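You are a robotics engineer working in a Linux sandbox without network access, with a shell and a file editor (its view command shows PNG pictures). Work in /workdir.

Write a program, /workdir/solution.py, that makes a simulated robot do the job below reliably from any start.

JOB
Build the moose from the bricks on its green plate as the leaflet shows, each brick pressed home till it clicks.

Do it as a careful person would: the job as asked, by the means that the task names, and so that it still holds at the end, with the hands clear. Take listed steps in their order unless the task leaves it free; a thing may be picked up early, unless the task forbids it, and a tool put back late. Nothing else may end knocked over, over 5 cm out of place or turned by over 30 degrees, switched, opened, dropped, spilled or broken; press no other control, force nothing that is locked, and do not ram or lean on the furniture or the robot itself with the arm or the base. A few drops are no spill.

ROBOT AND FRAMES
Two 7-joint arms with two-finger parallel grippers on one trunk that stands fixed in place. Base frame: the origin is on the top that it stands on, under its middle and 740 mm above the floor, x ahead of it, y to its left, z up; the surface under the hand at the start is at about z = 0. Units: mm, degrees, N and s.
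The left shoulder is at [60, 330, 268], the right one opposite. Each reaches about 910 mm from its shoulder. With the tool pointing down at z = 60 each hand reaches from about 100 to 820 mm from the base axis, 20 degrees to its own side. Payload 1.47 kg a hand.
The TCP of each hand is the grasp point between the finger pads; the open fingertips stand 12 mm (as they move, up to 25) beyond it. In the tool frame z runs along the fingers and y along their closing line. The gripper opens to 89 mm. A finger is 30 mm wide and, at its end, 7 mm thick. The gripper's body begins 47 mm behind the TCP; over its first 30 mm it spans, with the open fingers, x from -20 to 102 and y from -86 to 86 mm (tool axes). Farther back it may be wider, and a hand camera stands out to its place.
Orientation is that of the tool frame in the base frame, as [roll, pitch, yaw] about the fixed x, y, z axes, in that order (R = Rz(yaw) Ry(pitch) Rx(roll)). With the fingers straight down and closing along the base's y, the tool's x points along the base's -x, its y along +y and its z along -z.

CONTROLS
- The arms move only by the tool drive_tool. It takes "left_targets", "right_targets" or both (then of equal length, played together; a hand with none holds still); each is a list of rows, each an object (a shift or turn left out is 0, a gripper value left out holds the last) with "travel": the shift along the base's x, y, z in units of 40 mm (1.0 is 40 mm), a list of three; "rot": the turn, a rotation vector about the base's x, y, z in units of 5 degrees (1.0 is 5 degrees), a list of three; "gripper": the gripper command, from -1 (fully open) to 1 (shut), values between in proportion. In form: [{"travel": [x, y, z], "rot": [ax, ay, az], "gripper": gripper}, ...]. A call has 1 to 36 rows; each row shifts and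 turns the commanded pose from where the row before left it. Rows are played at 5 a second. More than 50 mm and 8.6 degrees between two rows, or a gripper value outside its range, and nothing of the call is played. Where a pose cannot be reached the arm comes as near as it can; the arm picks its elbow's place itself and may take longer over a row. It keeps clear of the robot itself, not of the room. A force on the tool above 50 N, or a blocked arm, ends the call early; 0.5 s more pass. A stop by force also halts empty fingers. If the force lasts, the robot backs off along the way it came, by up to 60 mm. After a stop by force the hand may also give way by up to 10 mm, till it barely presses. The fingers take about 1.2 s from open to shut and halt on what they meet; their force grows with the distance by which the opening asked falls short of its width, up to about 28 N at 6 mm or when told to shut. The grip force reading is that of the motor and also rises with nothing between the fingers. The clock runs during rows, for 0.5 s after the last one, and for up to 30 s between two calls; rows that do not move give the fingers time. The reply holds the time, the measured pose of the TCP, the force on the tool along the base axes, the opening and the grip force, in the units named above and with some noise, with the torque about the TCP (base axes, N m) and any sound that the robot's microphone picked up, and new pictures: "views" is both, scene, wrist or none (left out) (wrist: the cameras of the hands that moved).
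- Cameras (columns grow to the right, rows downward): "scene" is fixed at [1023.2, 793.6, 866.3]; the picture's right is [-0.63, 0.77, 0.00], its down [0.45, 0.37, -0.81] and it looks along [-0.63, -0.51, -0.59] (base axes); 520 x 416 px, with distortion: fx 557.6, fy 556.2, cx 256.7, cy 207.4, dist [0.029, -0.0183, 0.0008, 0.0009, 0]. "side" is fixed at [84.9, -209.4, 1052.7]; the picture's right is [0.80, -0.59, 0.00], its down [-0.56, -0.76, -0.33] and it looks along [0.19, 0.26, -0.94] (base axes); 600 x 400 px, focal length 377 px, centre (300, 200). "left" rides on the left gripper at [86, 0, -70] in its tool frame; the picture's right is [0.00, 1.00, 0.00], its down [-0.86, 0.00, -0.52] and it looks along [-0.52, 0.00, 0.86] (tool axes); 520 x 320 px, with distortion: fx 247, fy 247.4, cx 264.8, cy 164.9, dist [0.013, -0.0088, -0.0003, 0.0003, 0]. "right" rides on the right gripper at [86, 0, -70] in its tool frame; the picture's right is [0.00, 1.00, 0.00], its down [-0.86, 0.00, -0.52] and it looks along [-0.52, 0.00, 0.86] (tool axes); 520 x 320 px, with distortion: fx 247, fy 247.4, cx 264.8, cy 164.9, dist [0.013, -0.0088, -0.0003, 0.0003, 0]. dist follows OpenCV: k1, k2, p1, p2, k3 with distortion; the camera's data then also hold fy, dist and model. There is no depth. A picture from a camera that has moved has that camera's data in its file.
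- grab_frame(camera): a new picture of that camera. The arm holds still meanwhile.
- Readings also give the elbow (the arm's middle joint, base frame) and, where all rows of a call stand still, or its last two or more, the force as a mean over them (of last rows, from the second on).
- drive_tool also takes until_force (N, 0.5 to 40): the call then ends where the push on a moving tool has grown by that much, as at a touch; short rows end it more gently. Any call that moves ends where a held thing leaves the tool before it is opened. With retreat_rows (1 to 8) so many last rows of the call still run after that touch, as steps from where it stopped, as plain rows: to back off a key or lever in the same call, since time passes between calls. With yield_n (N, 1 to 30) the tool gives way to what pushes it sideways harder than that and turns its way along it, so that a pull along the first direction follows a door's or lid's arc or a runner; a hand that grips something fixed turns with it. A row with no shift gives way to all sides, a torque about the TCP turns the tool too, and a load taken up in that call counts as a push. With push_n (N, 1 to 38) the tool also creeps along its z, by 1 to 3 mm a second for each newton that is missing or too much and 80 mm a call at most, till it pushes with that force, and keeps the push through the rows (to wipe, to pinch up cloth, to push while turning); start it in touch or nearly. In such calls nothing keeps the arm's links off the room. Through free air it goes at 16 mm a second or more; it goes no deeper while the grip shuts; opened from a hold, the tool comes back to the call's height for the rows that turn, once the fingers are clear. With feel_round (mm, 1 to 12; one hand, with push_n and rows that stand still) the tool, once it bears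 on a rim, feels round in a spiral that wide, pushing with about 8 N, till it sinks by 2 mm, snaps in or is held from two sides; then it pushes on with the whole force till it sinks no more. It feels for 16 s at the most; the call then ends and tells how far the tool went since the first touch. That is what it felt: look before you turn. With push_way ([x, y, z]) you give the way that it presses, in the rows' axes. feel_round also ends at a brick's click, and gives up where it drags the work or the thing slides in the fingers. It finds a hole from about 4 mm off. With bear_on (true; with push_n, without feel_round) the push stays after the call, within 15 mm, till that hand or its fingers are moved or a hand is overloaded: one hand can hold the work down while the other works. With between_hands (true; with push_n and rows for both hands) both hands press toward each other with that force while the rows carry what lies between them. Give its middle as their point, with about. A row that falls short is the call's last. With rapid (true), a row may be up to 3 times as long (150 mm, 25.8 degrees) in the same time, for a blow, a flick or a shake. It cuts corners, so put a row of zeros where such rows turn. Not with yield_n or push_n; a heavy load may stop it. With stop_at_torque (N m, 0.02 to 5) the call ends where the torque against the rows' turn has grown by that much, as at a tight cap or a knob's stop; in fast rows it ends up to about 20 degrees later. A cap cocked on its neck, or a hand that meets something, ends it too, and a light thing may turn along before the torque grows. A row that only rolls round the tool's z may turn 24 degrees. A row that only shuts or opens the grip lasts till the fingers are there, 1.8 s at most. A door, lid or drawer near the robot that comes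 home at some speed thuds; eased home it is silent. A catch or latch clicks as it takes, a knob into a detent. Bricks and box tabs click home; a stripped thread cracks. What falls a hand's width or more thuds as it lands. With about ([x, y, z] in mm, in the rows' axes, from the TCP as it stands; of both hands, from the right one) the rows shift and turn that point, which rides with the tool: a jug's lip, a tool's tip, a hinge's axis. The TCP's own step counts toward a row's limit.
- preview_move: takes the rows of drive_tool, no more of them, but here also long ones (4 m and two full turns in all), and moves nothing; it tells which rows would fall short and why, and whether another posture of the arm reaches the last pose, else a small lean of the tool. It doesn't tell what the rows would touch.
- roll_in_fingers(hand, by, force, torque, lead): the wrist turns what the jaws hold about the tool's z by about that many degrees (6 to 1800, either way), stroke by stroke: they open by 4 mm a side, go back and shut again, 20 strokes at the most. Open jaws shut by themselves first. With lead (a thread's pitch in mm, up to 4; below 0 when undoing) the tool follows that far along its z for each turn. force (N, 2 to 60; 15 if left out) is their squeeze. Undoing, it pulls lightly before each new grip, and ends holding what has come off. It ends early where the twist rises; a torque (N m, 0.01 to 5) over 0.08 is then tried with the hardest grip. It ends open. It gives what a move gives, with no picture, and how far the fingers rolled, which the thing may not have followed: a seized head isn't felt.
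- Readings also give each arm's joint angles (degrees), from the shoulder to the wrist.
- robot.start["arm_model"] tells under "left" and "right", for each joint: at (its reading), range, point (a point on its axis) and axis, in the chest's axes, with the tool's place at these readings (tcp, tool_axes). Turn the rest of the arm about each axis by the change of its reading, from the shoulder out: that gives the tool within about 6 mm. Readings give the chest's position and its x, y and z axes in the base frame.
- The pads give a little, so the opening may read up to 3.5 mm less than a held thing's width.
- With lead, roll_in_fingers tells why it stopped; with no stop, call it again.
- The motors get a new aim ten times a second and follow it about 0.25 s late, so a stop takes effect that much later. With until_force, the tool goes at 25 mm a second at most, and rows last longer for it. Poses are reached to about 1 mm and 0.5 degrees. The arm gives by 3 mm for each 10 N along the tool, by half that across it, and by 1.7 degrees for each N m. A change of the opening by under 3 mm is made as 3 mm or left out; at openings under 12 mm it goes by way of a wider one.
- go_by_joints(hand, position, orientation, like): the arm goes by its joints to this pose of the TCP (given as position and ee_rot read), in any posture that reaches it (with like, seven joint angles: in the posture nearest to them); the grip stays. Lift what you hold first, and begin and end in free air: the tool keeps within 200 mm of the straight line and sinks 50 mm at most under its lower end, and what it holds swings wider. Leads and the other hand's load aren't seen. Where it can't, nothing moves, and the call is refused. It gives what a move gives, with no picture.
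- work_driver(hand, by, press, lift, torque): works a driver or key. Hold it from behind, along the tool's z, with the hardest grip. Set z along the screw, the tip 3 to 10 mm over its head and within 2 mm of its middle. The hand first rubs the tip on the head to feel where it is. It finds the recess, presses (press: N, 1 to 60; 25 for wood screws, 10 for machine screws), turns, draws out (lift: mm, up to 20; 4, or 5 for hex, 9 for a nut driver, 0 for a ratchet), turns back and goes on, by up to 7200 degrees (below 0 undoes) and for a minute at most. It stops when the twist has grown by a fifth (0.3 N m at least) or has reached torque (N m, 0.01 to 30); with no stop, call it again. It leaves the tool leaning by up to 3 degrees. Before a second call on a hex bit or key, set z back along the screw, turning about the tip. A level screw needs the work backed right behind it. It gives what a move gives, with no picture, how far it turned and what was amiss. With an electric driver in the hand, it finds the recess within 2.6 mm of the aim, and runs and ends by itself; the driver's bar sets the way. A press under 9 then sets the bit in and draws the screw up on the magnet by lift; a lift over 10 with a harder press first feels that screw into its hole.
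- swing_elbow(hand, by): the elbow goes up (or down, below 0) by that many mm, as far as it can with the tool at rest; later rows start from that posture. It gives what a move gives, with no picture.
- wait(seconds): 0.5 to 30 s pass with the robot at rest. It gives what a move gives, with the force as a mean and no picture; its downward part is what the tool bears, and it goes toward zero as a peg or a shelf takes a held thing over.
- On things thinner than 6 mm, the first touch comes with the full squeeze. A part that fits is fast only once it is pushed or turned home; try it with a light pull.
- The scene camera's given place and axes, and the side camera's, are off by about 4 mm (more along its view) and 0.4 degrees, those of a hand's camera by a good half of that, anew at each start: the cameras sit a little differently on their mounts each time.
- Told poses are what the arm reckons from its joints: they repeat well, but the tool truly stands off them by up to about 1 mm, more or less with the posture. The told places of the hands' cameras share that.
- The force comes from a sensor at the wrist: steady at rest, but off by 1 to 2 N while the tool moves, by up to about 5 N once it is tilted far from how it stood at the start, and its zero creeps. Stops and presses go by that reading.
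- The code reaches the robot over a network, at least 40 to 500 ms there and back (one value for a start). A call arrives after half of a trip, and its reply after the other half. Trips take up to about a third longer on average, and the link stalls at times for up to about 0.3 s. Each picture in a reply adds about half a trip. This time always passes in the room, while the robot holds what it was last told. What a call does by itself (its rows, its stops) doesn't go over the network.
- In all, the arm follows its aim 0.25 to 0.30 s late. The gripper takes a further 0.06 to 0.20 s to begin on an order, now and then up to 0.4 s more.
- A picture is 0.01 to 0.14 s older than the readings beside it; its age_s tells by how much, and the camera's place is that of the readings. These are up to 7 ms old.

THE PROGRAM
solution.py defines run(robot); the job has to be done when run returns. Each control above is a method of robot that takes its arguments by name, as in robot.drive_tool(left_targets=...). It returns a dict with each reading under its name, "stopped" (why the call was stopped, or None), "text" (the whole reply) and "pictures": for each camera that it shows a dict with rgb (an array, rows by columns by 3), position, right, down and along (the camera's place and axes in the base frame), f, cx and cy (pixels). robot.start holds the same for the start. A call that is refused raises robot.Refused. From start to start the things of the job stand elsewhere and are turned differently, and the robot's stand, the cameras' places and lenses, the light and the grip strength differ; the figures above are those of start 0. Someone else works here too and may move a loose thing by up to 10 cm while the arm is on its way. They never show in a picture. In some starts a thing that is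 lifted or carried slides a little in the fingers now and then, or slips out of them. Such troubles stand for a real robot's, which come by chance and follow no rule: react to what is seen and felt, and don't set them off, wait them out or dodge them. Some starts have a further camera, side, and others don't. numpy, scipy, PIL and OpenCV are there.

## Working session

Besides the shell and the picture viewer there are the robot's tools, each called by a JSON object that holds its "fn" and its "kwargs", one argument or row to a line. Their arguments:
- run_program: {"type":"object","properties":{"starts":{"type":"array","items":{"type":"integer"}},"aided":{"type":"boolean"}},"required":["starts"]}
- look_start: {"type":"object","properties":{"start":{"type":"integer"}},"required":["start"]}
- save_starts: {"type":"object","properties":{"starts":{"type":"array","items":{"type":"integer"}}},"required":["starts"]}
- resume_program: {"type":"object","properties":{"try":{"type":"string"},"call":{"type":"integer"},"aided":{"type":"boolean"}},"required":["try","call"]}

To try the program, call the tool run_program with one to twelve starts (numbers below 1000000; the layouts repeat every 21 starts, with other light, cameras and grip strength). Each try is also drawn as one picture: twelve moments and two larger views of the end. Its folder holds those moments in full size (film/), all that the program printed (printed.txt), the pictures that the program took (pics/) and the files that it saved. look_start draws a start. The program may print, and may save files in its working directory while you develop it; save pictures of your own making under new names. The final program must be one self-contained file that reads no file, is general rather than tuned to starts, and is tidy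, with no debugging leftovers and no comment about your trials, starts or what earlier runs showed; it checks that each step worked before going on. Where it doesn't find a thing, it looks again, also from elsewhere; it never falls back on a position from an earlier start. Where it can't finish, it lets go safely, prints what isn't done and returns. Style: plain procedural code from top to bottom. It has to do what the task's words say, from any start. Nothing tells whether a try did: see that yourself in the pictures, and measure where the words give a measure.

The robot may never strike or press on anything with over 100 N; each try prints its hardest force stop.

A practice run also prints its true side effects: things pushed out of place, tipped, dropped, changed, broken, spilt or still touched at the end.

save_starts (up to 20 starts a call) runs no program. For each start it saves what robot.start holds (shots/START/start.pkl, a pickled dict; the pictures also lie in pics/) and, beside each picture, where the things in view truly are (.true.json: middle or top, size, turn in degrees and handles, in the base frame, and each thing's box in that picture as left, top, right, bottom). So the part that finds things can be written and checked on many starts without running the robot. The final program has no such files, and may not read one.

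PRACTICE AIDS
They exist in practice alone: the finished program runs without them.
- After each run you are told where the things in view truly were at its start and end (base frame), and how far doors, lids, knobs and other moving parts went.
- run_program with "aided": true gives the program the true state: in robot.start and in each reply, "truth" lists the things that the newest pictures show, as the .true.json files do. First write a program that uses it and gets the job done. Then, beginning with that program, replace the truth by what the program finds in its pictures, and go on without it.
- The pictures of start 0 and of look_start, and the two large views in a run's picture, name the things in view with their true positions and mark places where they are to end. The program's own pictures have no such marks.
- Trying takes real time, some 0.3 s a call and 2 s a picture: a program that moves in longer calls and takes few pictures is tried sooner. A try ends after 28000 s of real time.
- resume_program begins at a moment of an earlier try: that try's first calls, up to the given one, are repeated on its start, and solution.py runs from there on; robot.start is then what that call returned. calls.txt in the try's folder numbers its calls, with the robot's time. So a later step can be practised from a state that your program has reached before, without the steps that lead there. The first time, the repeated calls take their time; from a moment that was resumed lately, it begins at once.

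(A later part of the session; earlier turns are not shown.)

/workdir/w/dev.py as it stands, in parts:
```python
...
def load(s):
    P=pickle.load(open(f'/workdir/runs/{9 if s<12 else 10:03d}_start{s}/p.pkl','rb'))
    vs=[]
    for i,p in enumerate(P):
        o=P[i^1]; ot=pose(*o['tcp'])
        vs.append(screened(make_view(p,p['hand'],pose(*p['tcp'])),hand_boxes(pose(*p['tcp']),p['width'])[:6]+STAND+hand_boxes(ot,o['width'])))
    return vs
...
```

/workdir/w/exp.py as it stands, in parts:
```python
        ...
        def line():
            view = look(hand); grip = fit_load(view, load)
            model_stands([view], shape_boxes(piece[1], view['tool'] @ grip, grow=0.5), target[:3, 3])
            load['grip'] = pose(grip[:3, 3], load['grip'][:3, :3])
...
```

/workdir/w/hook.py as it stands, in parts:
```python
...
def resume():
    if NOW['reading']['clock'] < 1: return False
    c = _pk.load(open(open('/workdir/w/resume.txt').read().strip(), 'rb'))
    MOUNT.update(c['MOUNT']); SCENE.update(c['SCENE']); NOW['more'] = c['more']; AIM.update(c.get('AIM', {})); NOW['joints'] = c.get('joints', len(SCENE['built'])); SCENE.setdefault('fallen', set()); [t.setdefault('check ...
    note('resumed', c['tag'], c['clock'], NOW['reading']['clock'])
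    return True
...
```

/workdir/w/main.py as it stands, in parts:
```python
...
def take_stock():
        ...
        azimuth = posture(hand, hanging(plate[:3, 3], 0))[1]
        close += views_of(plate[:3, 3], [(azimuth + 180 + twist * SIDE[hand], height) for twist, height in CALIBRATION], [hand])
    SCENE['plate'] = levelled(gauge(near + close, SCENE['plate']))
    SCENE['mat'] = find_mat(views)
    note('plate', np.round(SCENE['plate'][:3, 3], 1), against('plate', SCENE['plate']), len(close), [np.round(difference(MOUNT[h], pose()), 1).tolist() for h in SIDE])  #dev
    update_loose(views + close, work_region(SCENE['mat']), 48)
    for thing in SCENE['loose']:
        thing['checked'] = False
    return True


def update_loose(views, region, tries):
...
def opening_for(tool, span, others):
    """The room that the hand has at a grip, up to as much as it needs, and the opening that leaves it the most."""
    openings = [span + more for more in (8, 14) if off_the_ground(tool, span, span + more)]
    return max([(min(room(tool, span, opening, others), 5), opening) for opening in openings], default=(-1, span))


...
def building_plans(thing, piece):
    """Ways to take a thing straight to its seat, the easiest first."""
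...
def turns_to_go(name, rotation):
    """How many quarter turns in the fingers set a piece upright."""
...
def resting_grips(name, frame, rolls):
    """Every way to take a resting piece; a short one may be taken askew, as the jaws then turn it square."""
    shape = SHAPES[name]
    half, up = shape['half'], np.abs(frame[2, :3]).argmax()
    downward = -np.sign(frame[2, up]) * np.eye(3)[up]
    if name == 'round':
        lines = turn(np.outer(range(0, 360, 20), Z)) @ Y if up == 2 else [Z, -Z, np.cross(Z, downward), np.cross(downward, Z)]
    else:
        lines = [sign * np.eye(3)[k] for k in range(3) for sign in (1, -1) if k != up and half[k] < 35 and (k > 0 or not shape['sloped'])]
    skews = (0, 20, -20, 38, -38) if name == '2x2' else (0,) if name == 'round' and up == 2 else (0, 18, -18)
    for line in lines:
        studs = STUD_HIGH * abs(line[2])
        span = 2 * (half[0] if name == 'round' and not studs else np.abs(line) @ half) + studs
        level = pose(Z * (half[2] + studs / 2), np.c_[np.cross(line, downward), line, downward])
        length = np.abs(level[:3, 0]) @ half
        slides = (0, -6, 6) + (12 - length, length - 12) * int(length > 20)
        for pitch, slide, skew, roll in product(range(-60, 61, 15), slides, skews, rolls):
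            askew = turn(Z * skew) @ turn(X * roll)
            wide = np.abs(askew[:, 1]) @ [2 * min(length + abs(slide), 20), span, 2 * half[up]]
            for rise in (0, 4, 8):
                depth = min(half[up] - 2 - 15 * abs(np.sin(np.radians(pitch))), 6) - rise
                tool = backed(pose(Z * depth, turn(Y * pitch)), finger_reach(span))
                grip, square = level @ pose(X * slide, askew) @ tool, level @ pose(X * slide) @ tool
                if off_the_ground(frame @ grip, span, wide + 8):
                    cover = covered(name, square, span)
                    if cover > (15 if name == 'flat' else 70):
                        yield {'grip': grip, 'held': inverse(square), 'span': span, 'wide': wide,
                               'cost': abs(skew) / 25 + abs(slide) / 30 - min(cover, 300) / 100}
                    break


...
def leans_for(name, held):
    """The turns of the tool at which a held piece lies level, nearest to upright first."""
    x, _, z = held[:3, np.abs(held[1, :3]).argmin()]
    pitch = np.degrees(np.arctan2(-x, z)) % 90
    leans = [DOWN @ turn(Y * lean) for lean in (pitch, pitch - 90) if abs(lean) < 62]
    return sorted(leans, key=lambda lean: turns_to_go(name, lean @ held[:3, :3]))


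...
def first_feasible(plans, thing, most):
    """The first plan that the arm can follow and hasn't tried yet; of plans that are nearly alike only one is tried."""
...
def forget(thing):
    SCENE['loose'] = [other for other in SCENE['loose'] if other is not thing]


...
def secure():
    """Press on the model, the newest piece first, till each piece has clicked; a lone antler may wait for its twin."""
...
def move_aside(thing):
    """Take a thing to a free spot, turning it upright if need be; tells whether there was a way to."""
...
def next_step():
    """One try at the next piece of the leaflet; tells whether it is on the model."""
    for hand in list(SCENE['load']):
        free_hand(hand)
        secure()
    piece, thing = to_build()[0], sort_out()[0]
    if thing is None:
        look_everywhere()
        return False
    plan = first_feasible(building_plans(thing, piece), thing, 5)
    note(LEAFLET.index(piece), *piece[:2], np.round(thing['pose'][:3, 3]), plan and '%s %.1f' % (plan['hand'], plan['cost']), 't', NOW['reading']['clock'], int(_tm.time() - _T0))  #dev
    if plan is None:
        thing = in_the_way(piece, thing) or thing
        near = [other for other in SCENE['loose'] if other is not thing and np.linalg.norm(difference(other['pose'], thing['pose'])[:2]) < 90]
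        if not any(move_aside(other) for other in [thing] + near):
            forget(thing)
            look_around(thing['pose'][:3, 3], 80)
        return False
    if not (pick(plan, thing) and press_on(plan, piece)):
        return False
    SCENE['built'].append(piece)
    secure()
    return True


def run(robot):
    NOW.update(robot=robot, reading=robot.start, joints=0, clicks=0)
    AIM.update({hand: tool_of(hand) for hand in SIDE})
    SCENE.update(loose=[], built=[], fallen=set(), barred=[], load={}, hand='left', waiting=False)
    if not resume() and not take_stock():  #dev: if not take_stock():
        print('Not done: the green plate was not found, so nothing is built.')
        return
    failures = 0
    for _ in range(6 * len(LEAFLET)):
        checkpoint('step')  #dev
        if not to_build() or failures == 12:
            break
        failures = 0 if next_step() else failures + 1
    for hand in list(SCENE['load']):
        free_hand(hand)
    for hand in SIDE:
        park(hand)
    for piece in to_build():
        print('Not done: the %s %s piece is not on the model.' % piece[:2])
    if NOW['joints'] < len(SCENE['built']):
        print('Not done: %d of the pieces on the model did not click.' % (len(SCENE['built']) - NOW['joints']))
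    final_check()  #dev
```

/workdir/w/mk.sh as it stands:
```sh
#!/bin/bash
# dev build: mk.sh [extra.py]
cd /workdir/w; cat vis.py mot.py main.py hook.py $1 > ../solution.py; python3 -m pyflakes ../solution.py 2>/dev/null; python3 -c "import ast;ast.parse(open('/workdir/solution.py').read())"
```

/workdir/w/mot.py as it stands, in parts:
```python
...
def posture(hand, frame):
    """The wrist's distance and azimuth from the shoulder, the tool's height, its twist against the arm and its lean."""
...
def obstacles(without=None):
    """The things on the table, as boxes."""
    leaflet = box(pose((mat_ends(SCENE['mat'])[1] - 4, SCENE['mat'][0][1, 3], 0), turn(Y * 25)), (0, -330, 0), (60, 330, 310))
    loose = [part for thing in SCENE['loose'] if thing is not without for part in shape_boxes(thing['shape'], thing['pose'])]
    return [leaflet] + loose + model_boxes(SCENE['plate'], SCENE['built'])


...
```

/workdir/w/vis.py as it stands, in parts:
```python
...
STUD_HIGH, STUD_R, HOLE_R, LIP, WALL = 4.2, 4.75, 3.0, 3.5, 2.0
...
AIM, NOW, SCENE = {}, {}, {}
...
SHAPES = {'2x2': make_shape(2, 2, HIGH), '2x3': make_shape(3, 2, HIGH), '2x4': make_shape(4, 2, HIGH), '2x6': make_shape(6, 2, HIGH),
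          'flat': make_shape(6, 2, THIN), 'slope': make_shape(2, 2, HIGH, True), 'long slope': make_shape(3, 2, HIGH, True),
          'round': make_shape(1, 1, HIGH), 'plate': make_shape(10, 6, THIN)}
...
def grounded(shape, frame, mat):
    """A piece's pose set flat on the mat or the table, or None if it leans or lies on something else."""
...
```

View /workdir/w/a.png

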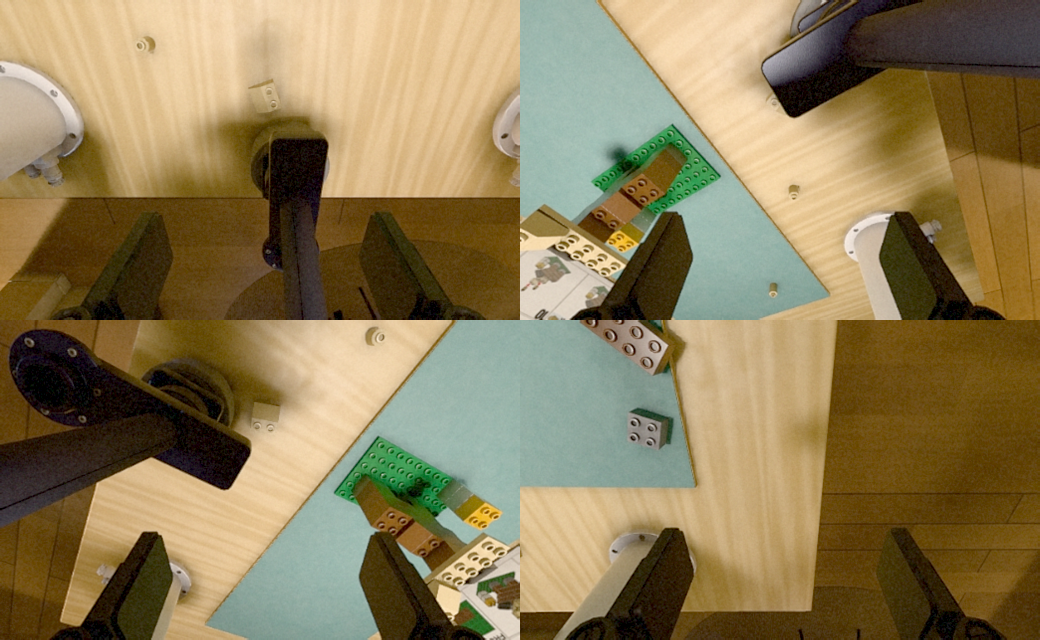

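```bash
cd /workdir/w && cat > t24.py <<'EOF'
from sv import *
import glob
c=pickle.load(open(sorted(glob.glob('/workdir/runs/018_start62/cp/*step16*'))[1],'rb')); SCENE.update(c['SCENE'])
th=[t for t in SCENE['loose'] if t['shape']=='slope'][0]; print(np.round(th['pose'],2))
oth=obstacles(th)
R=[]
for rolls in [(0,),(14,-14)]:
  for p in resting_grips('slope',th['pose'],rolls):
    st=th['pose']@p['grip']
    r,o=opening_for(st,p['wide'],oth)
    leans=[l for l in leans_for('slope',p['held']) if turns_to_go('slope',l@p['held'][:3,:3])<=0]
    if r>-4: R.append((round(r,1),rolls[0],round(p['wide']-p['span']),np.round(posture('left',st)).astype(int).tolist(),np.round(posture('right',st)[:2]).astype(int).tolist(),len(leans),round(p['cost'],1)))
for r in sorted(R,reverse=True)[:50]: print(r)
EOF
python3 t24.py
```

```text
[[-0.36 -0.93  0.   82.28]
 [ 0.93 -0.36 -0.   30.18]
 [ 0.    0.    1.    0.  ]
 [ 0.    0.    0.    1.  ]]
(np.float64(1.0), 0, 11, [183, -86, 31, 179, -30, -2, 0], [478, 88], 1, np.float64(0.0))
(np.float64(1.0), 0, 11, [183, -86, 31, -1, -30, -2, 0], [478, 88], 1, np.float64(0.0))
(np.float64(-2.4), 0, 8, [188, -85, 31, 178, -30, -2, 0], [473, 88], 1, np.float64(-1.1))
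(np.float64(-2.4), 0, 8, [188, -85, 31, -2, -30, -2, 0], [473, 88], 1, np.float64(-1.1))
```

```bash
cd /workdir/w && python3 - <<'EOF'
m=open('main.py').read()
m=m.replace('''    """Every way to take a resting piece; a short one may be taken askew, as the jaws then turn it square."""''','''    """Every way to take a resting piece; a short one may be taken askew, as the jaws then turn it square, and a slope by its lip."""''')
m=m.replace("for sign in (1, -1) if k != up and half[k] < 35 and (k > 0 or not shape['sloped'])]","for sign in (1, -1) if k != up and half[k] < 35]")
m=m.replace('''        studs = STUD_HIGH * abs(line[2])
''','''        studs, by_lip = STUD_HIGH * abs(line[2]), shape['sloped'] and line[0] != 0
''')
m=m.replace("depth = min(half[up] - 2 - 15 * abs(np.sin(np.radians(pitch))), 6) - rise","depth = min(half[up] - 2 - 15 * abs(np.sin(np.radians(pitch))), 6 + 2 * by_lip) + by_lip - rise")
m=m.replace("'cost': abs(skew) / 25 + abs(slide) / 30 - min(cover, 300) / 100}","'cost': abs(skew) / 25 + abs(slide) / 30 - min(cover, 300) / 100 + 10 * by_lip}")
m=m.replace('''    plan = first_feasible(building_plans(thing, piece), thing, 5)
''','''    if grounded(SHAPES[thing['shape']], thing['pose'], SCENE['mat']) is None and move_aside(thing):
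        return False
    plan = first_feasible(building_plans(thing, piece), thing, 5)
''')
m=m.replace('''        if not any(move_aside(other) for other in [thing] + near):
            forget(thing)
''','''        if not any(move_aside(other) for other in [thing] + near):
            SCENE['tried'].clear()
            forget(thing)
''')
m=m.replace('''    SCENE['built'].append(piece)
    secure()''','''    SCENE['built'].append(piece)
    SCENE['tried'].clear()
    secure()''')
m=m.replace("barred=[]","tried=[]")
m=m.replace('''        return True
    return checked
''','''        return True
    return checked and mean > -0.1
''')
open('main.py','w').write(m)
h=open('hook.py').read()
h=h.replace("SCENE.setdefault('fallen', set());","SCENE.setdefault('fallen', set()); SCENE.setdefault('tried', []); SCENE.setdefault('waiting', False);")
open('hook.py','w').write(h)
EOF
./mk.sh; sed -i 's/sorted(R,reverse=True)\[:50\]/sorted(R,reverse=True)[:24]/' t24.py; python3 t24.py; python3 t5.py 2>&1 | tail -21 | cut -c1-330
```

```text
[[-0.36 -0.93  0.   82.28]
 [ 0.93 -0.36 -0.   30.18]
 [ 0.    0.    1.    0.  ]
 [ 0.    0.    0.    1.  ]]
(5, 14, 14, [369, -69, 37, -104, 11, 31, 0], [342, 67], 1, np.float64(10.1))
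(5, 14, 14, [359, -76, 36, 81, 13, 16, 0], [325, 74], 1, np.float64(10.1))
(5, 14, 14, [320, -71, 36, 112, 1, 20, 0], [373, 73], 1, np.float64(10.1))
(5, 14, 14, [320, -71, 36, -68, 1, 20, 0], [373, 73], 1, np.float64(10.1))
(5, 14, 14, [300, -63, 37, 106, -9, 31, 0], [414, 71], 1, np.float64(10.1))
(5, 14, 14, [300, -63, 37, -74, -9, 31, 0], [414, 71], 1, np.float64(10.1))
(5, 14, 14, [255, -71, 36, 72, -15, 14, 0], [427, 79], 1, np.float64(10.1))
(5, 14, 14, [255, -71, 36, -108, -15, 14, 0], [427, 79], 1, np.float64(10.1))
(5, 14, 14, [223, -80, 36, 117, -20, 3, 0], [442, 85], 1, np.float64(10.1))
(5, 14, 14, [206, -69, 37, 105, -29, 15, 0], [473, 81], 1, np.float64(10.1))
(5, 14, 12, [369, -68, 37, -105, 11, 31, 0], [346, 67], 1, np.float64(10.0))
(5, 14, 12, [301, -62, 37, 105, -9, 31, 0], [418, 70], 1, np.float64(10.0))
(5, 14, 12, [301, -62, 37, -75, -9, 31, 0], [418, 70], 1, np.float64(10.0))
(np.float64(5.0), 14, 12, [278, -62, 37, -119, -14, 30, 0], [436, 72], 1, np.float64(10.0))
(5, 14, 12, [206, -68, 37, 103, -29, 15, 0], [476, 81], 1, np.float64(10.0))
(5, 14, 12, [206, -68, 37, -77, -29, 15, 0], [476, 81], 1, np.float64(10.0))
(5, 14, 4, [337, -65, 37, -90, 1, 33, 0], [384, 68], 1, np.float64(9.3))
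(5, 14, 4, [337, -66, 37, -89, 1, 33, 0], [380, 69], 1, np.float64(9.4))
(5, 14, 4, [240, -63, 37, 80, -23, 24, 0], [460, 76], 1, np.float64(9.3))
(5, 14, 4, [240, -63, 37, -100, -23, 24, 0], [460, 76], 1, np.float64(9.3))
(5, 14, 4, [235, -75, 36, 94, -18, 9, 0], [438, 82], 1, np.float64(9.4))
(5, 0, 11, [323, -64, 30, -112, -2, 30, 0], [394, 69], 1, np.float64(9.5))
(5, 0, 11, [322, -66, 30, -110, -2, 30, 0], [387, 71], 1, np.float64(8.3))
(5, 0, 11, [307, -74, 29, 77, -1, 15, 0], [376, 77], 1, np.float64(8.6))
0 1:2x2[185, -285] r g0/0 r216 l25 w0
1 1:2x2[90, -234] r g0/0 r213 l30 w13; 8:2x3[140, 198] r g0/0 r542 l9 w0; 11:2x4[-14, -212] l g0/0 r469 l15 w11; 12:2x2[164, -400] r g0/0 r220 l30 w0; 15:slope[97, -30] l g0/0 r398 l15 w0; 17:round[138, 47] r g0/1 r400 l15 w0
2 17:round[221, 97] r g0/0 r456 l0 w0
3 17:round[127, 452] l g0/0 r195 l15 w0
4 7:2x2[225, 347] l g0/0 r219 l15 w0; 9:2x4[135, -204] l g0/0 r430 l30 w0; 16:slope[229, -330] r g0/0 r212 l15 w0; 18:round[245, 469] l g1/1 r324 l30 w0
5 0:2x2[190, -357] r g0/0 r209 l23 w0; 6:2x6[15, 221] r g0/0 r485 l15 w0
6 3:2x2[153, -309] r g0/0 r214 l30 w0
7 6:2x6[181, 396] l g0/0 r182 l23 w11
8 3:2x2[41, 243] l g0/0 r207 l30 w12; 12:2x2[433, -11] l g0/0 r524 l15 w0
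9 1:2x2[31, -222] r g0/0 r175 l15 w0; 8:2x3[253, 8] l g0/0 r376 l0 w0; 12:2x2[213, -402] r g0/0 r220 l15 w0
10 0:2x2[205, 406] l g0/0 r221 l15 w0; 12:2x2[-12, 235] r g0/0 r463 l30 w9
11 1:2x2[61, 223] r g0/0 r402 l45 w12; 6:2x6[85, 33] r g0/0 r512 l30 w0; 11:2x4[217, -382] r g0/0 r219 l15 w0; 18:round[152, 423] l g0/0 r190 l15 w0
12 1:2x2[189, -271] r g0/0 r210 l19 w0; 4:2x2[191, 394] l g0/0 r171 l14 w0
13 
14 3:2x2[77, -42] l g0/0 r473 l30 w0; 8:2x3[102, 47] r g0/0 r454 l30 w0; 12:2x2[197, 424] l g0/0 r224 l19 w0
15 3:2x2[58, 82] r g0/0 r495 l30 w0; 12:2x2[69, -68] l g0/0 r457 l15 w0; 14:flat[215, -357] r g0/0 r212 l15 w0; 15:slope[319, -174] r g0/0 r263 l15 w0
16 4:2x2[93, -246] l g0/0 r432 l60 w0; 14:flat[22, -453] r g0/0 r177 l15 w0; 18:round[69, 30] r g0/0 r447 l30 w0
17 6:2x6[85, 450] l g0/0 r174 l15 w11; 12:2x2[189, 387] l g0/0 r199 l26 w0; 16:slope[259, 133] l g0/0 r280 l15 w8
18 17:round[75, -29] l g0/0 r446 l30 w0
19 16:slope[214, -386] r g0/0 r222 l15 w0
20 16:slope[84, 31] r g0/0 r479 l30 w11
```

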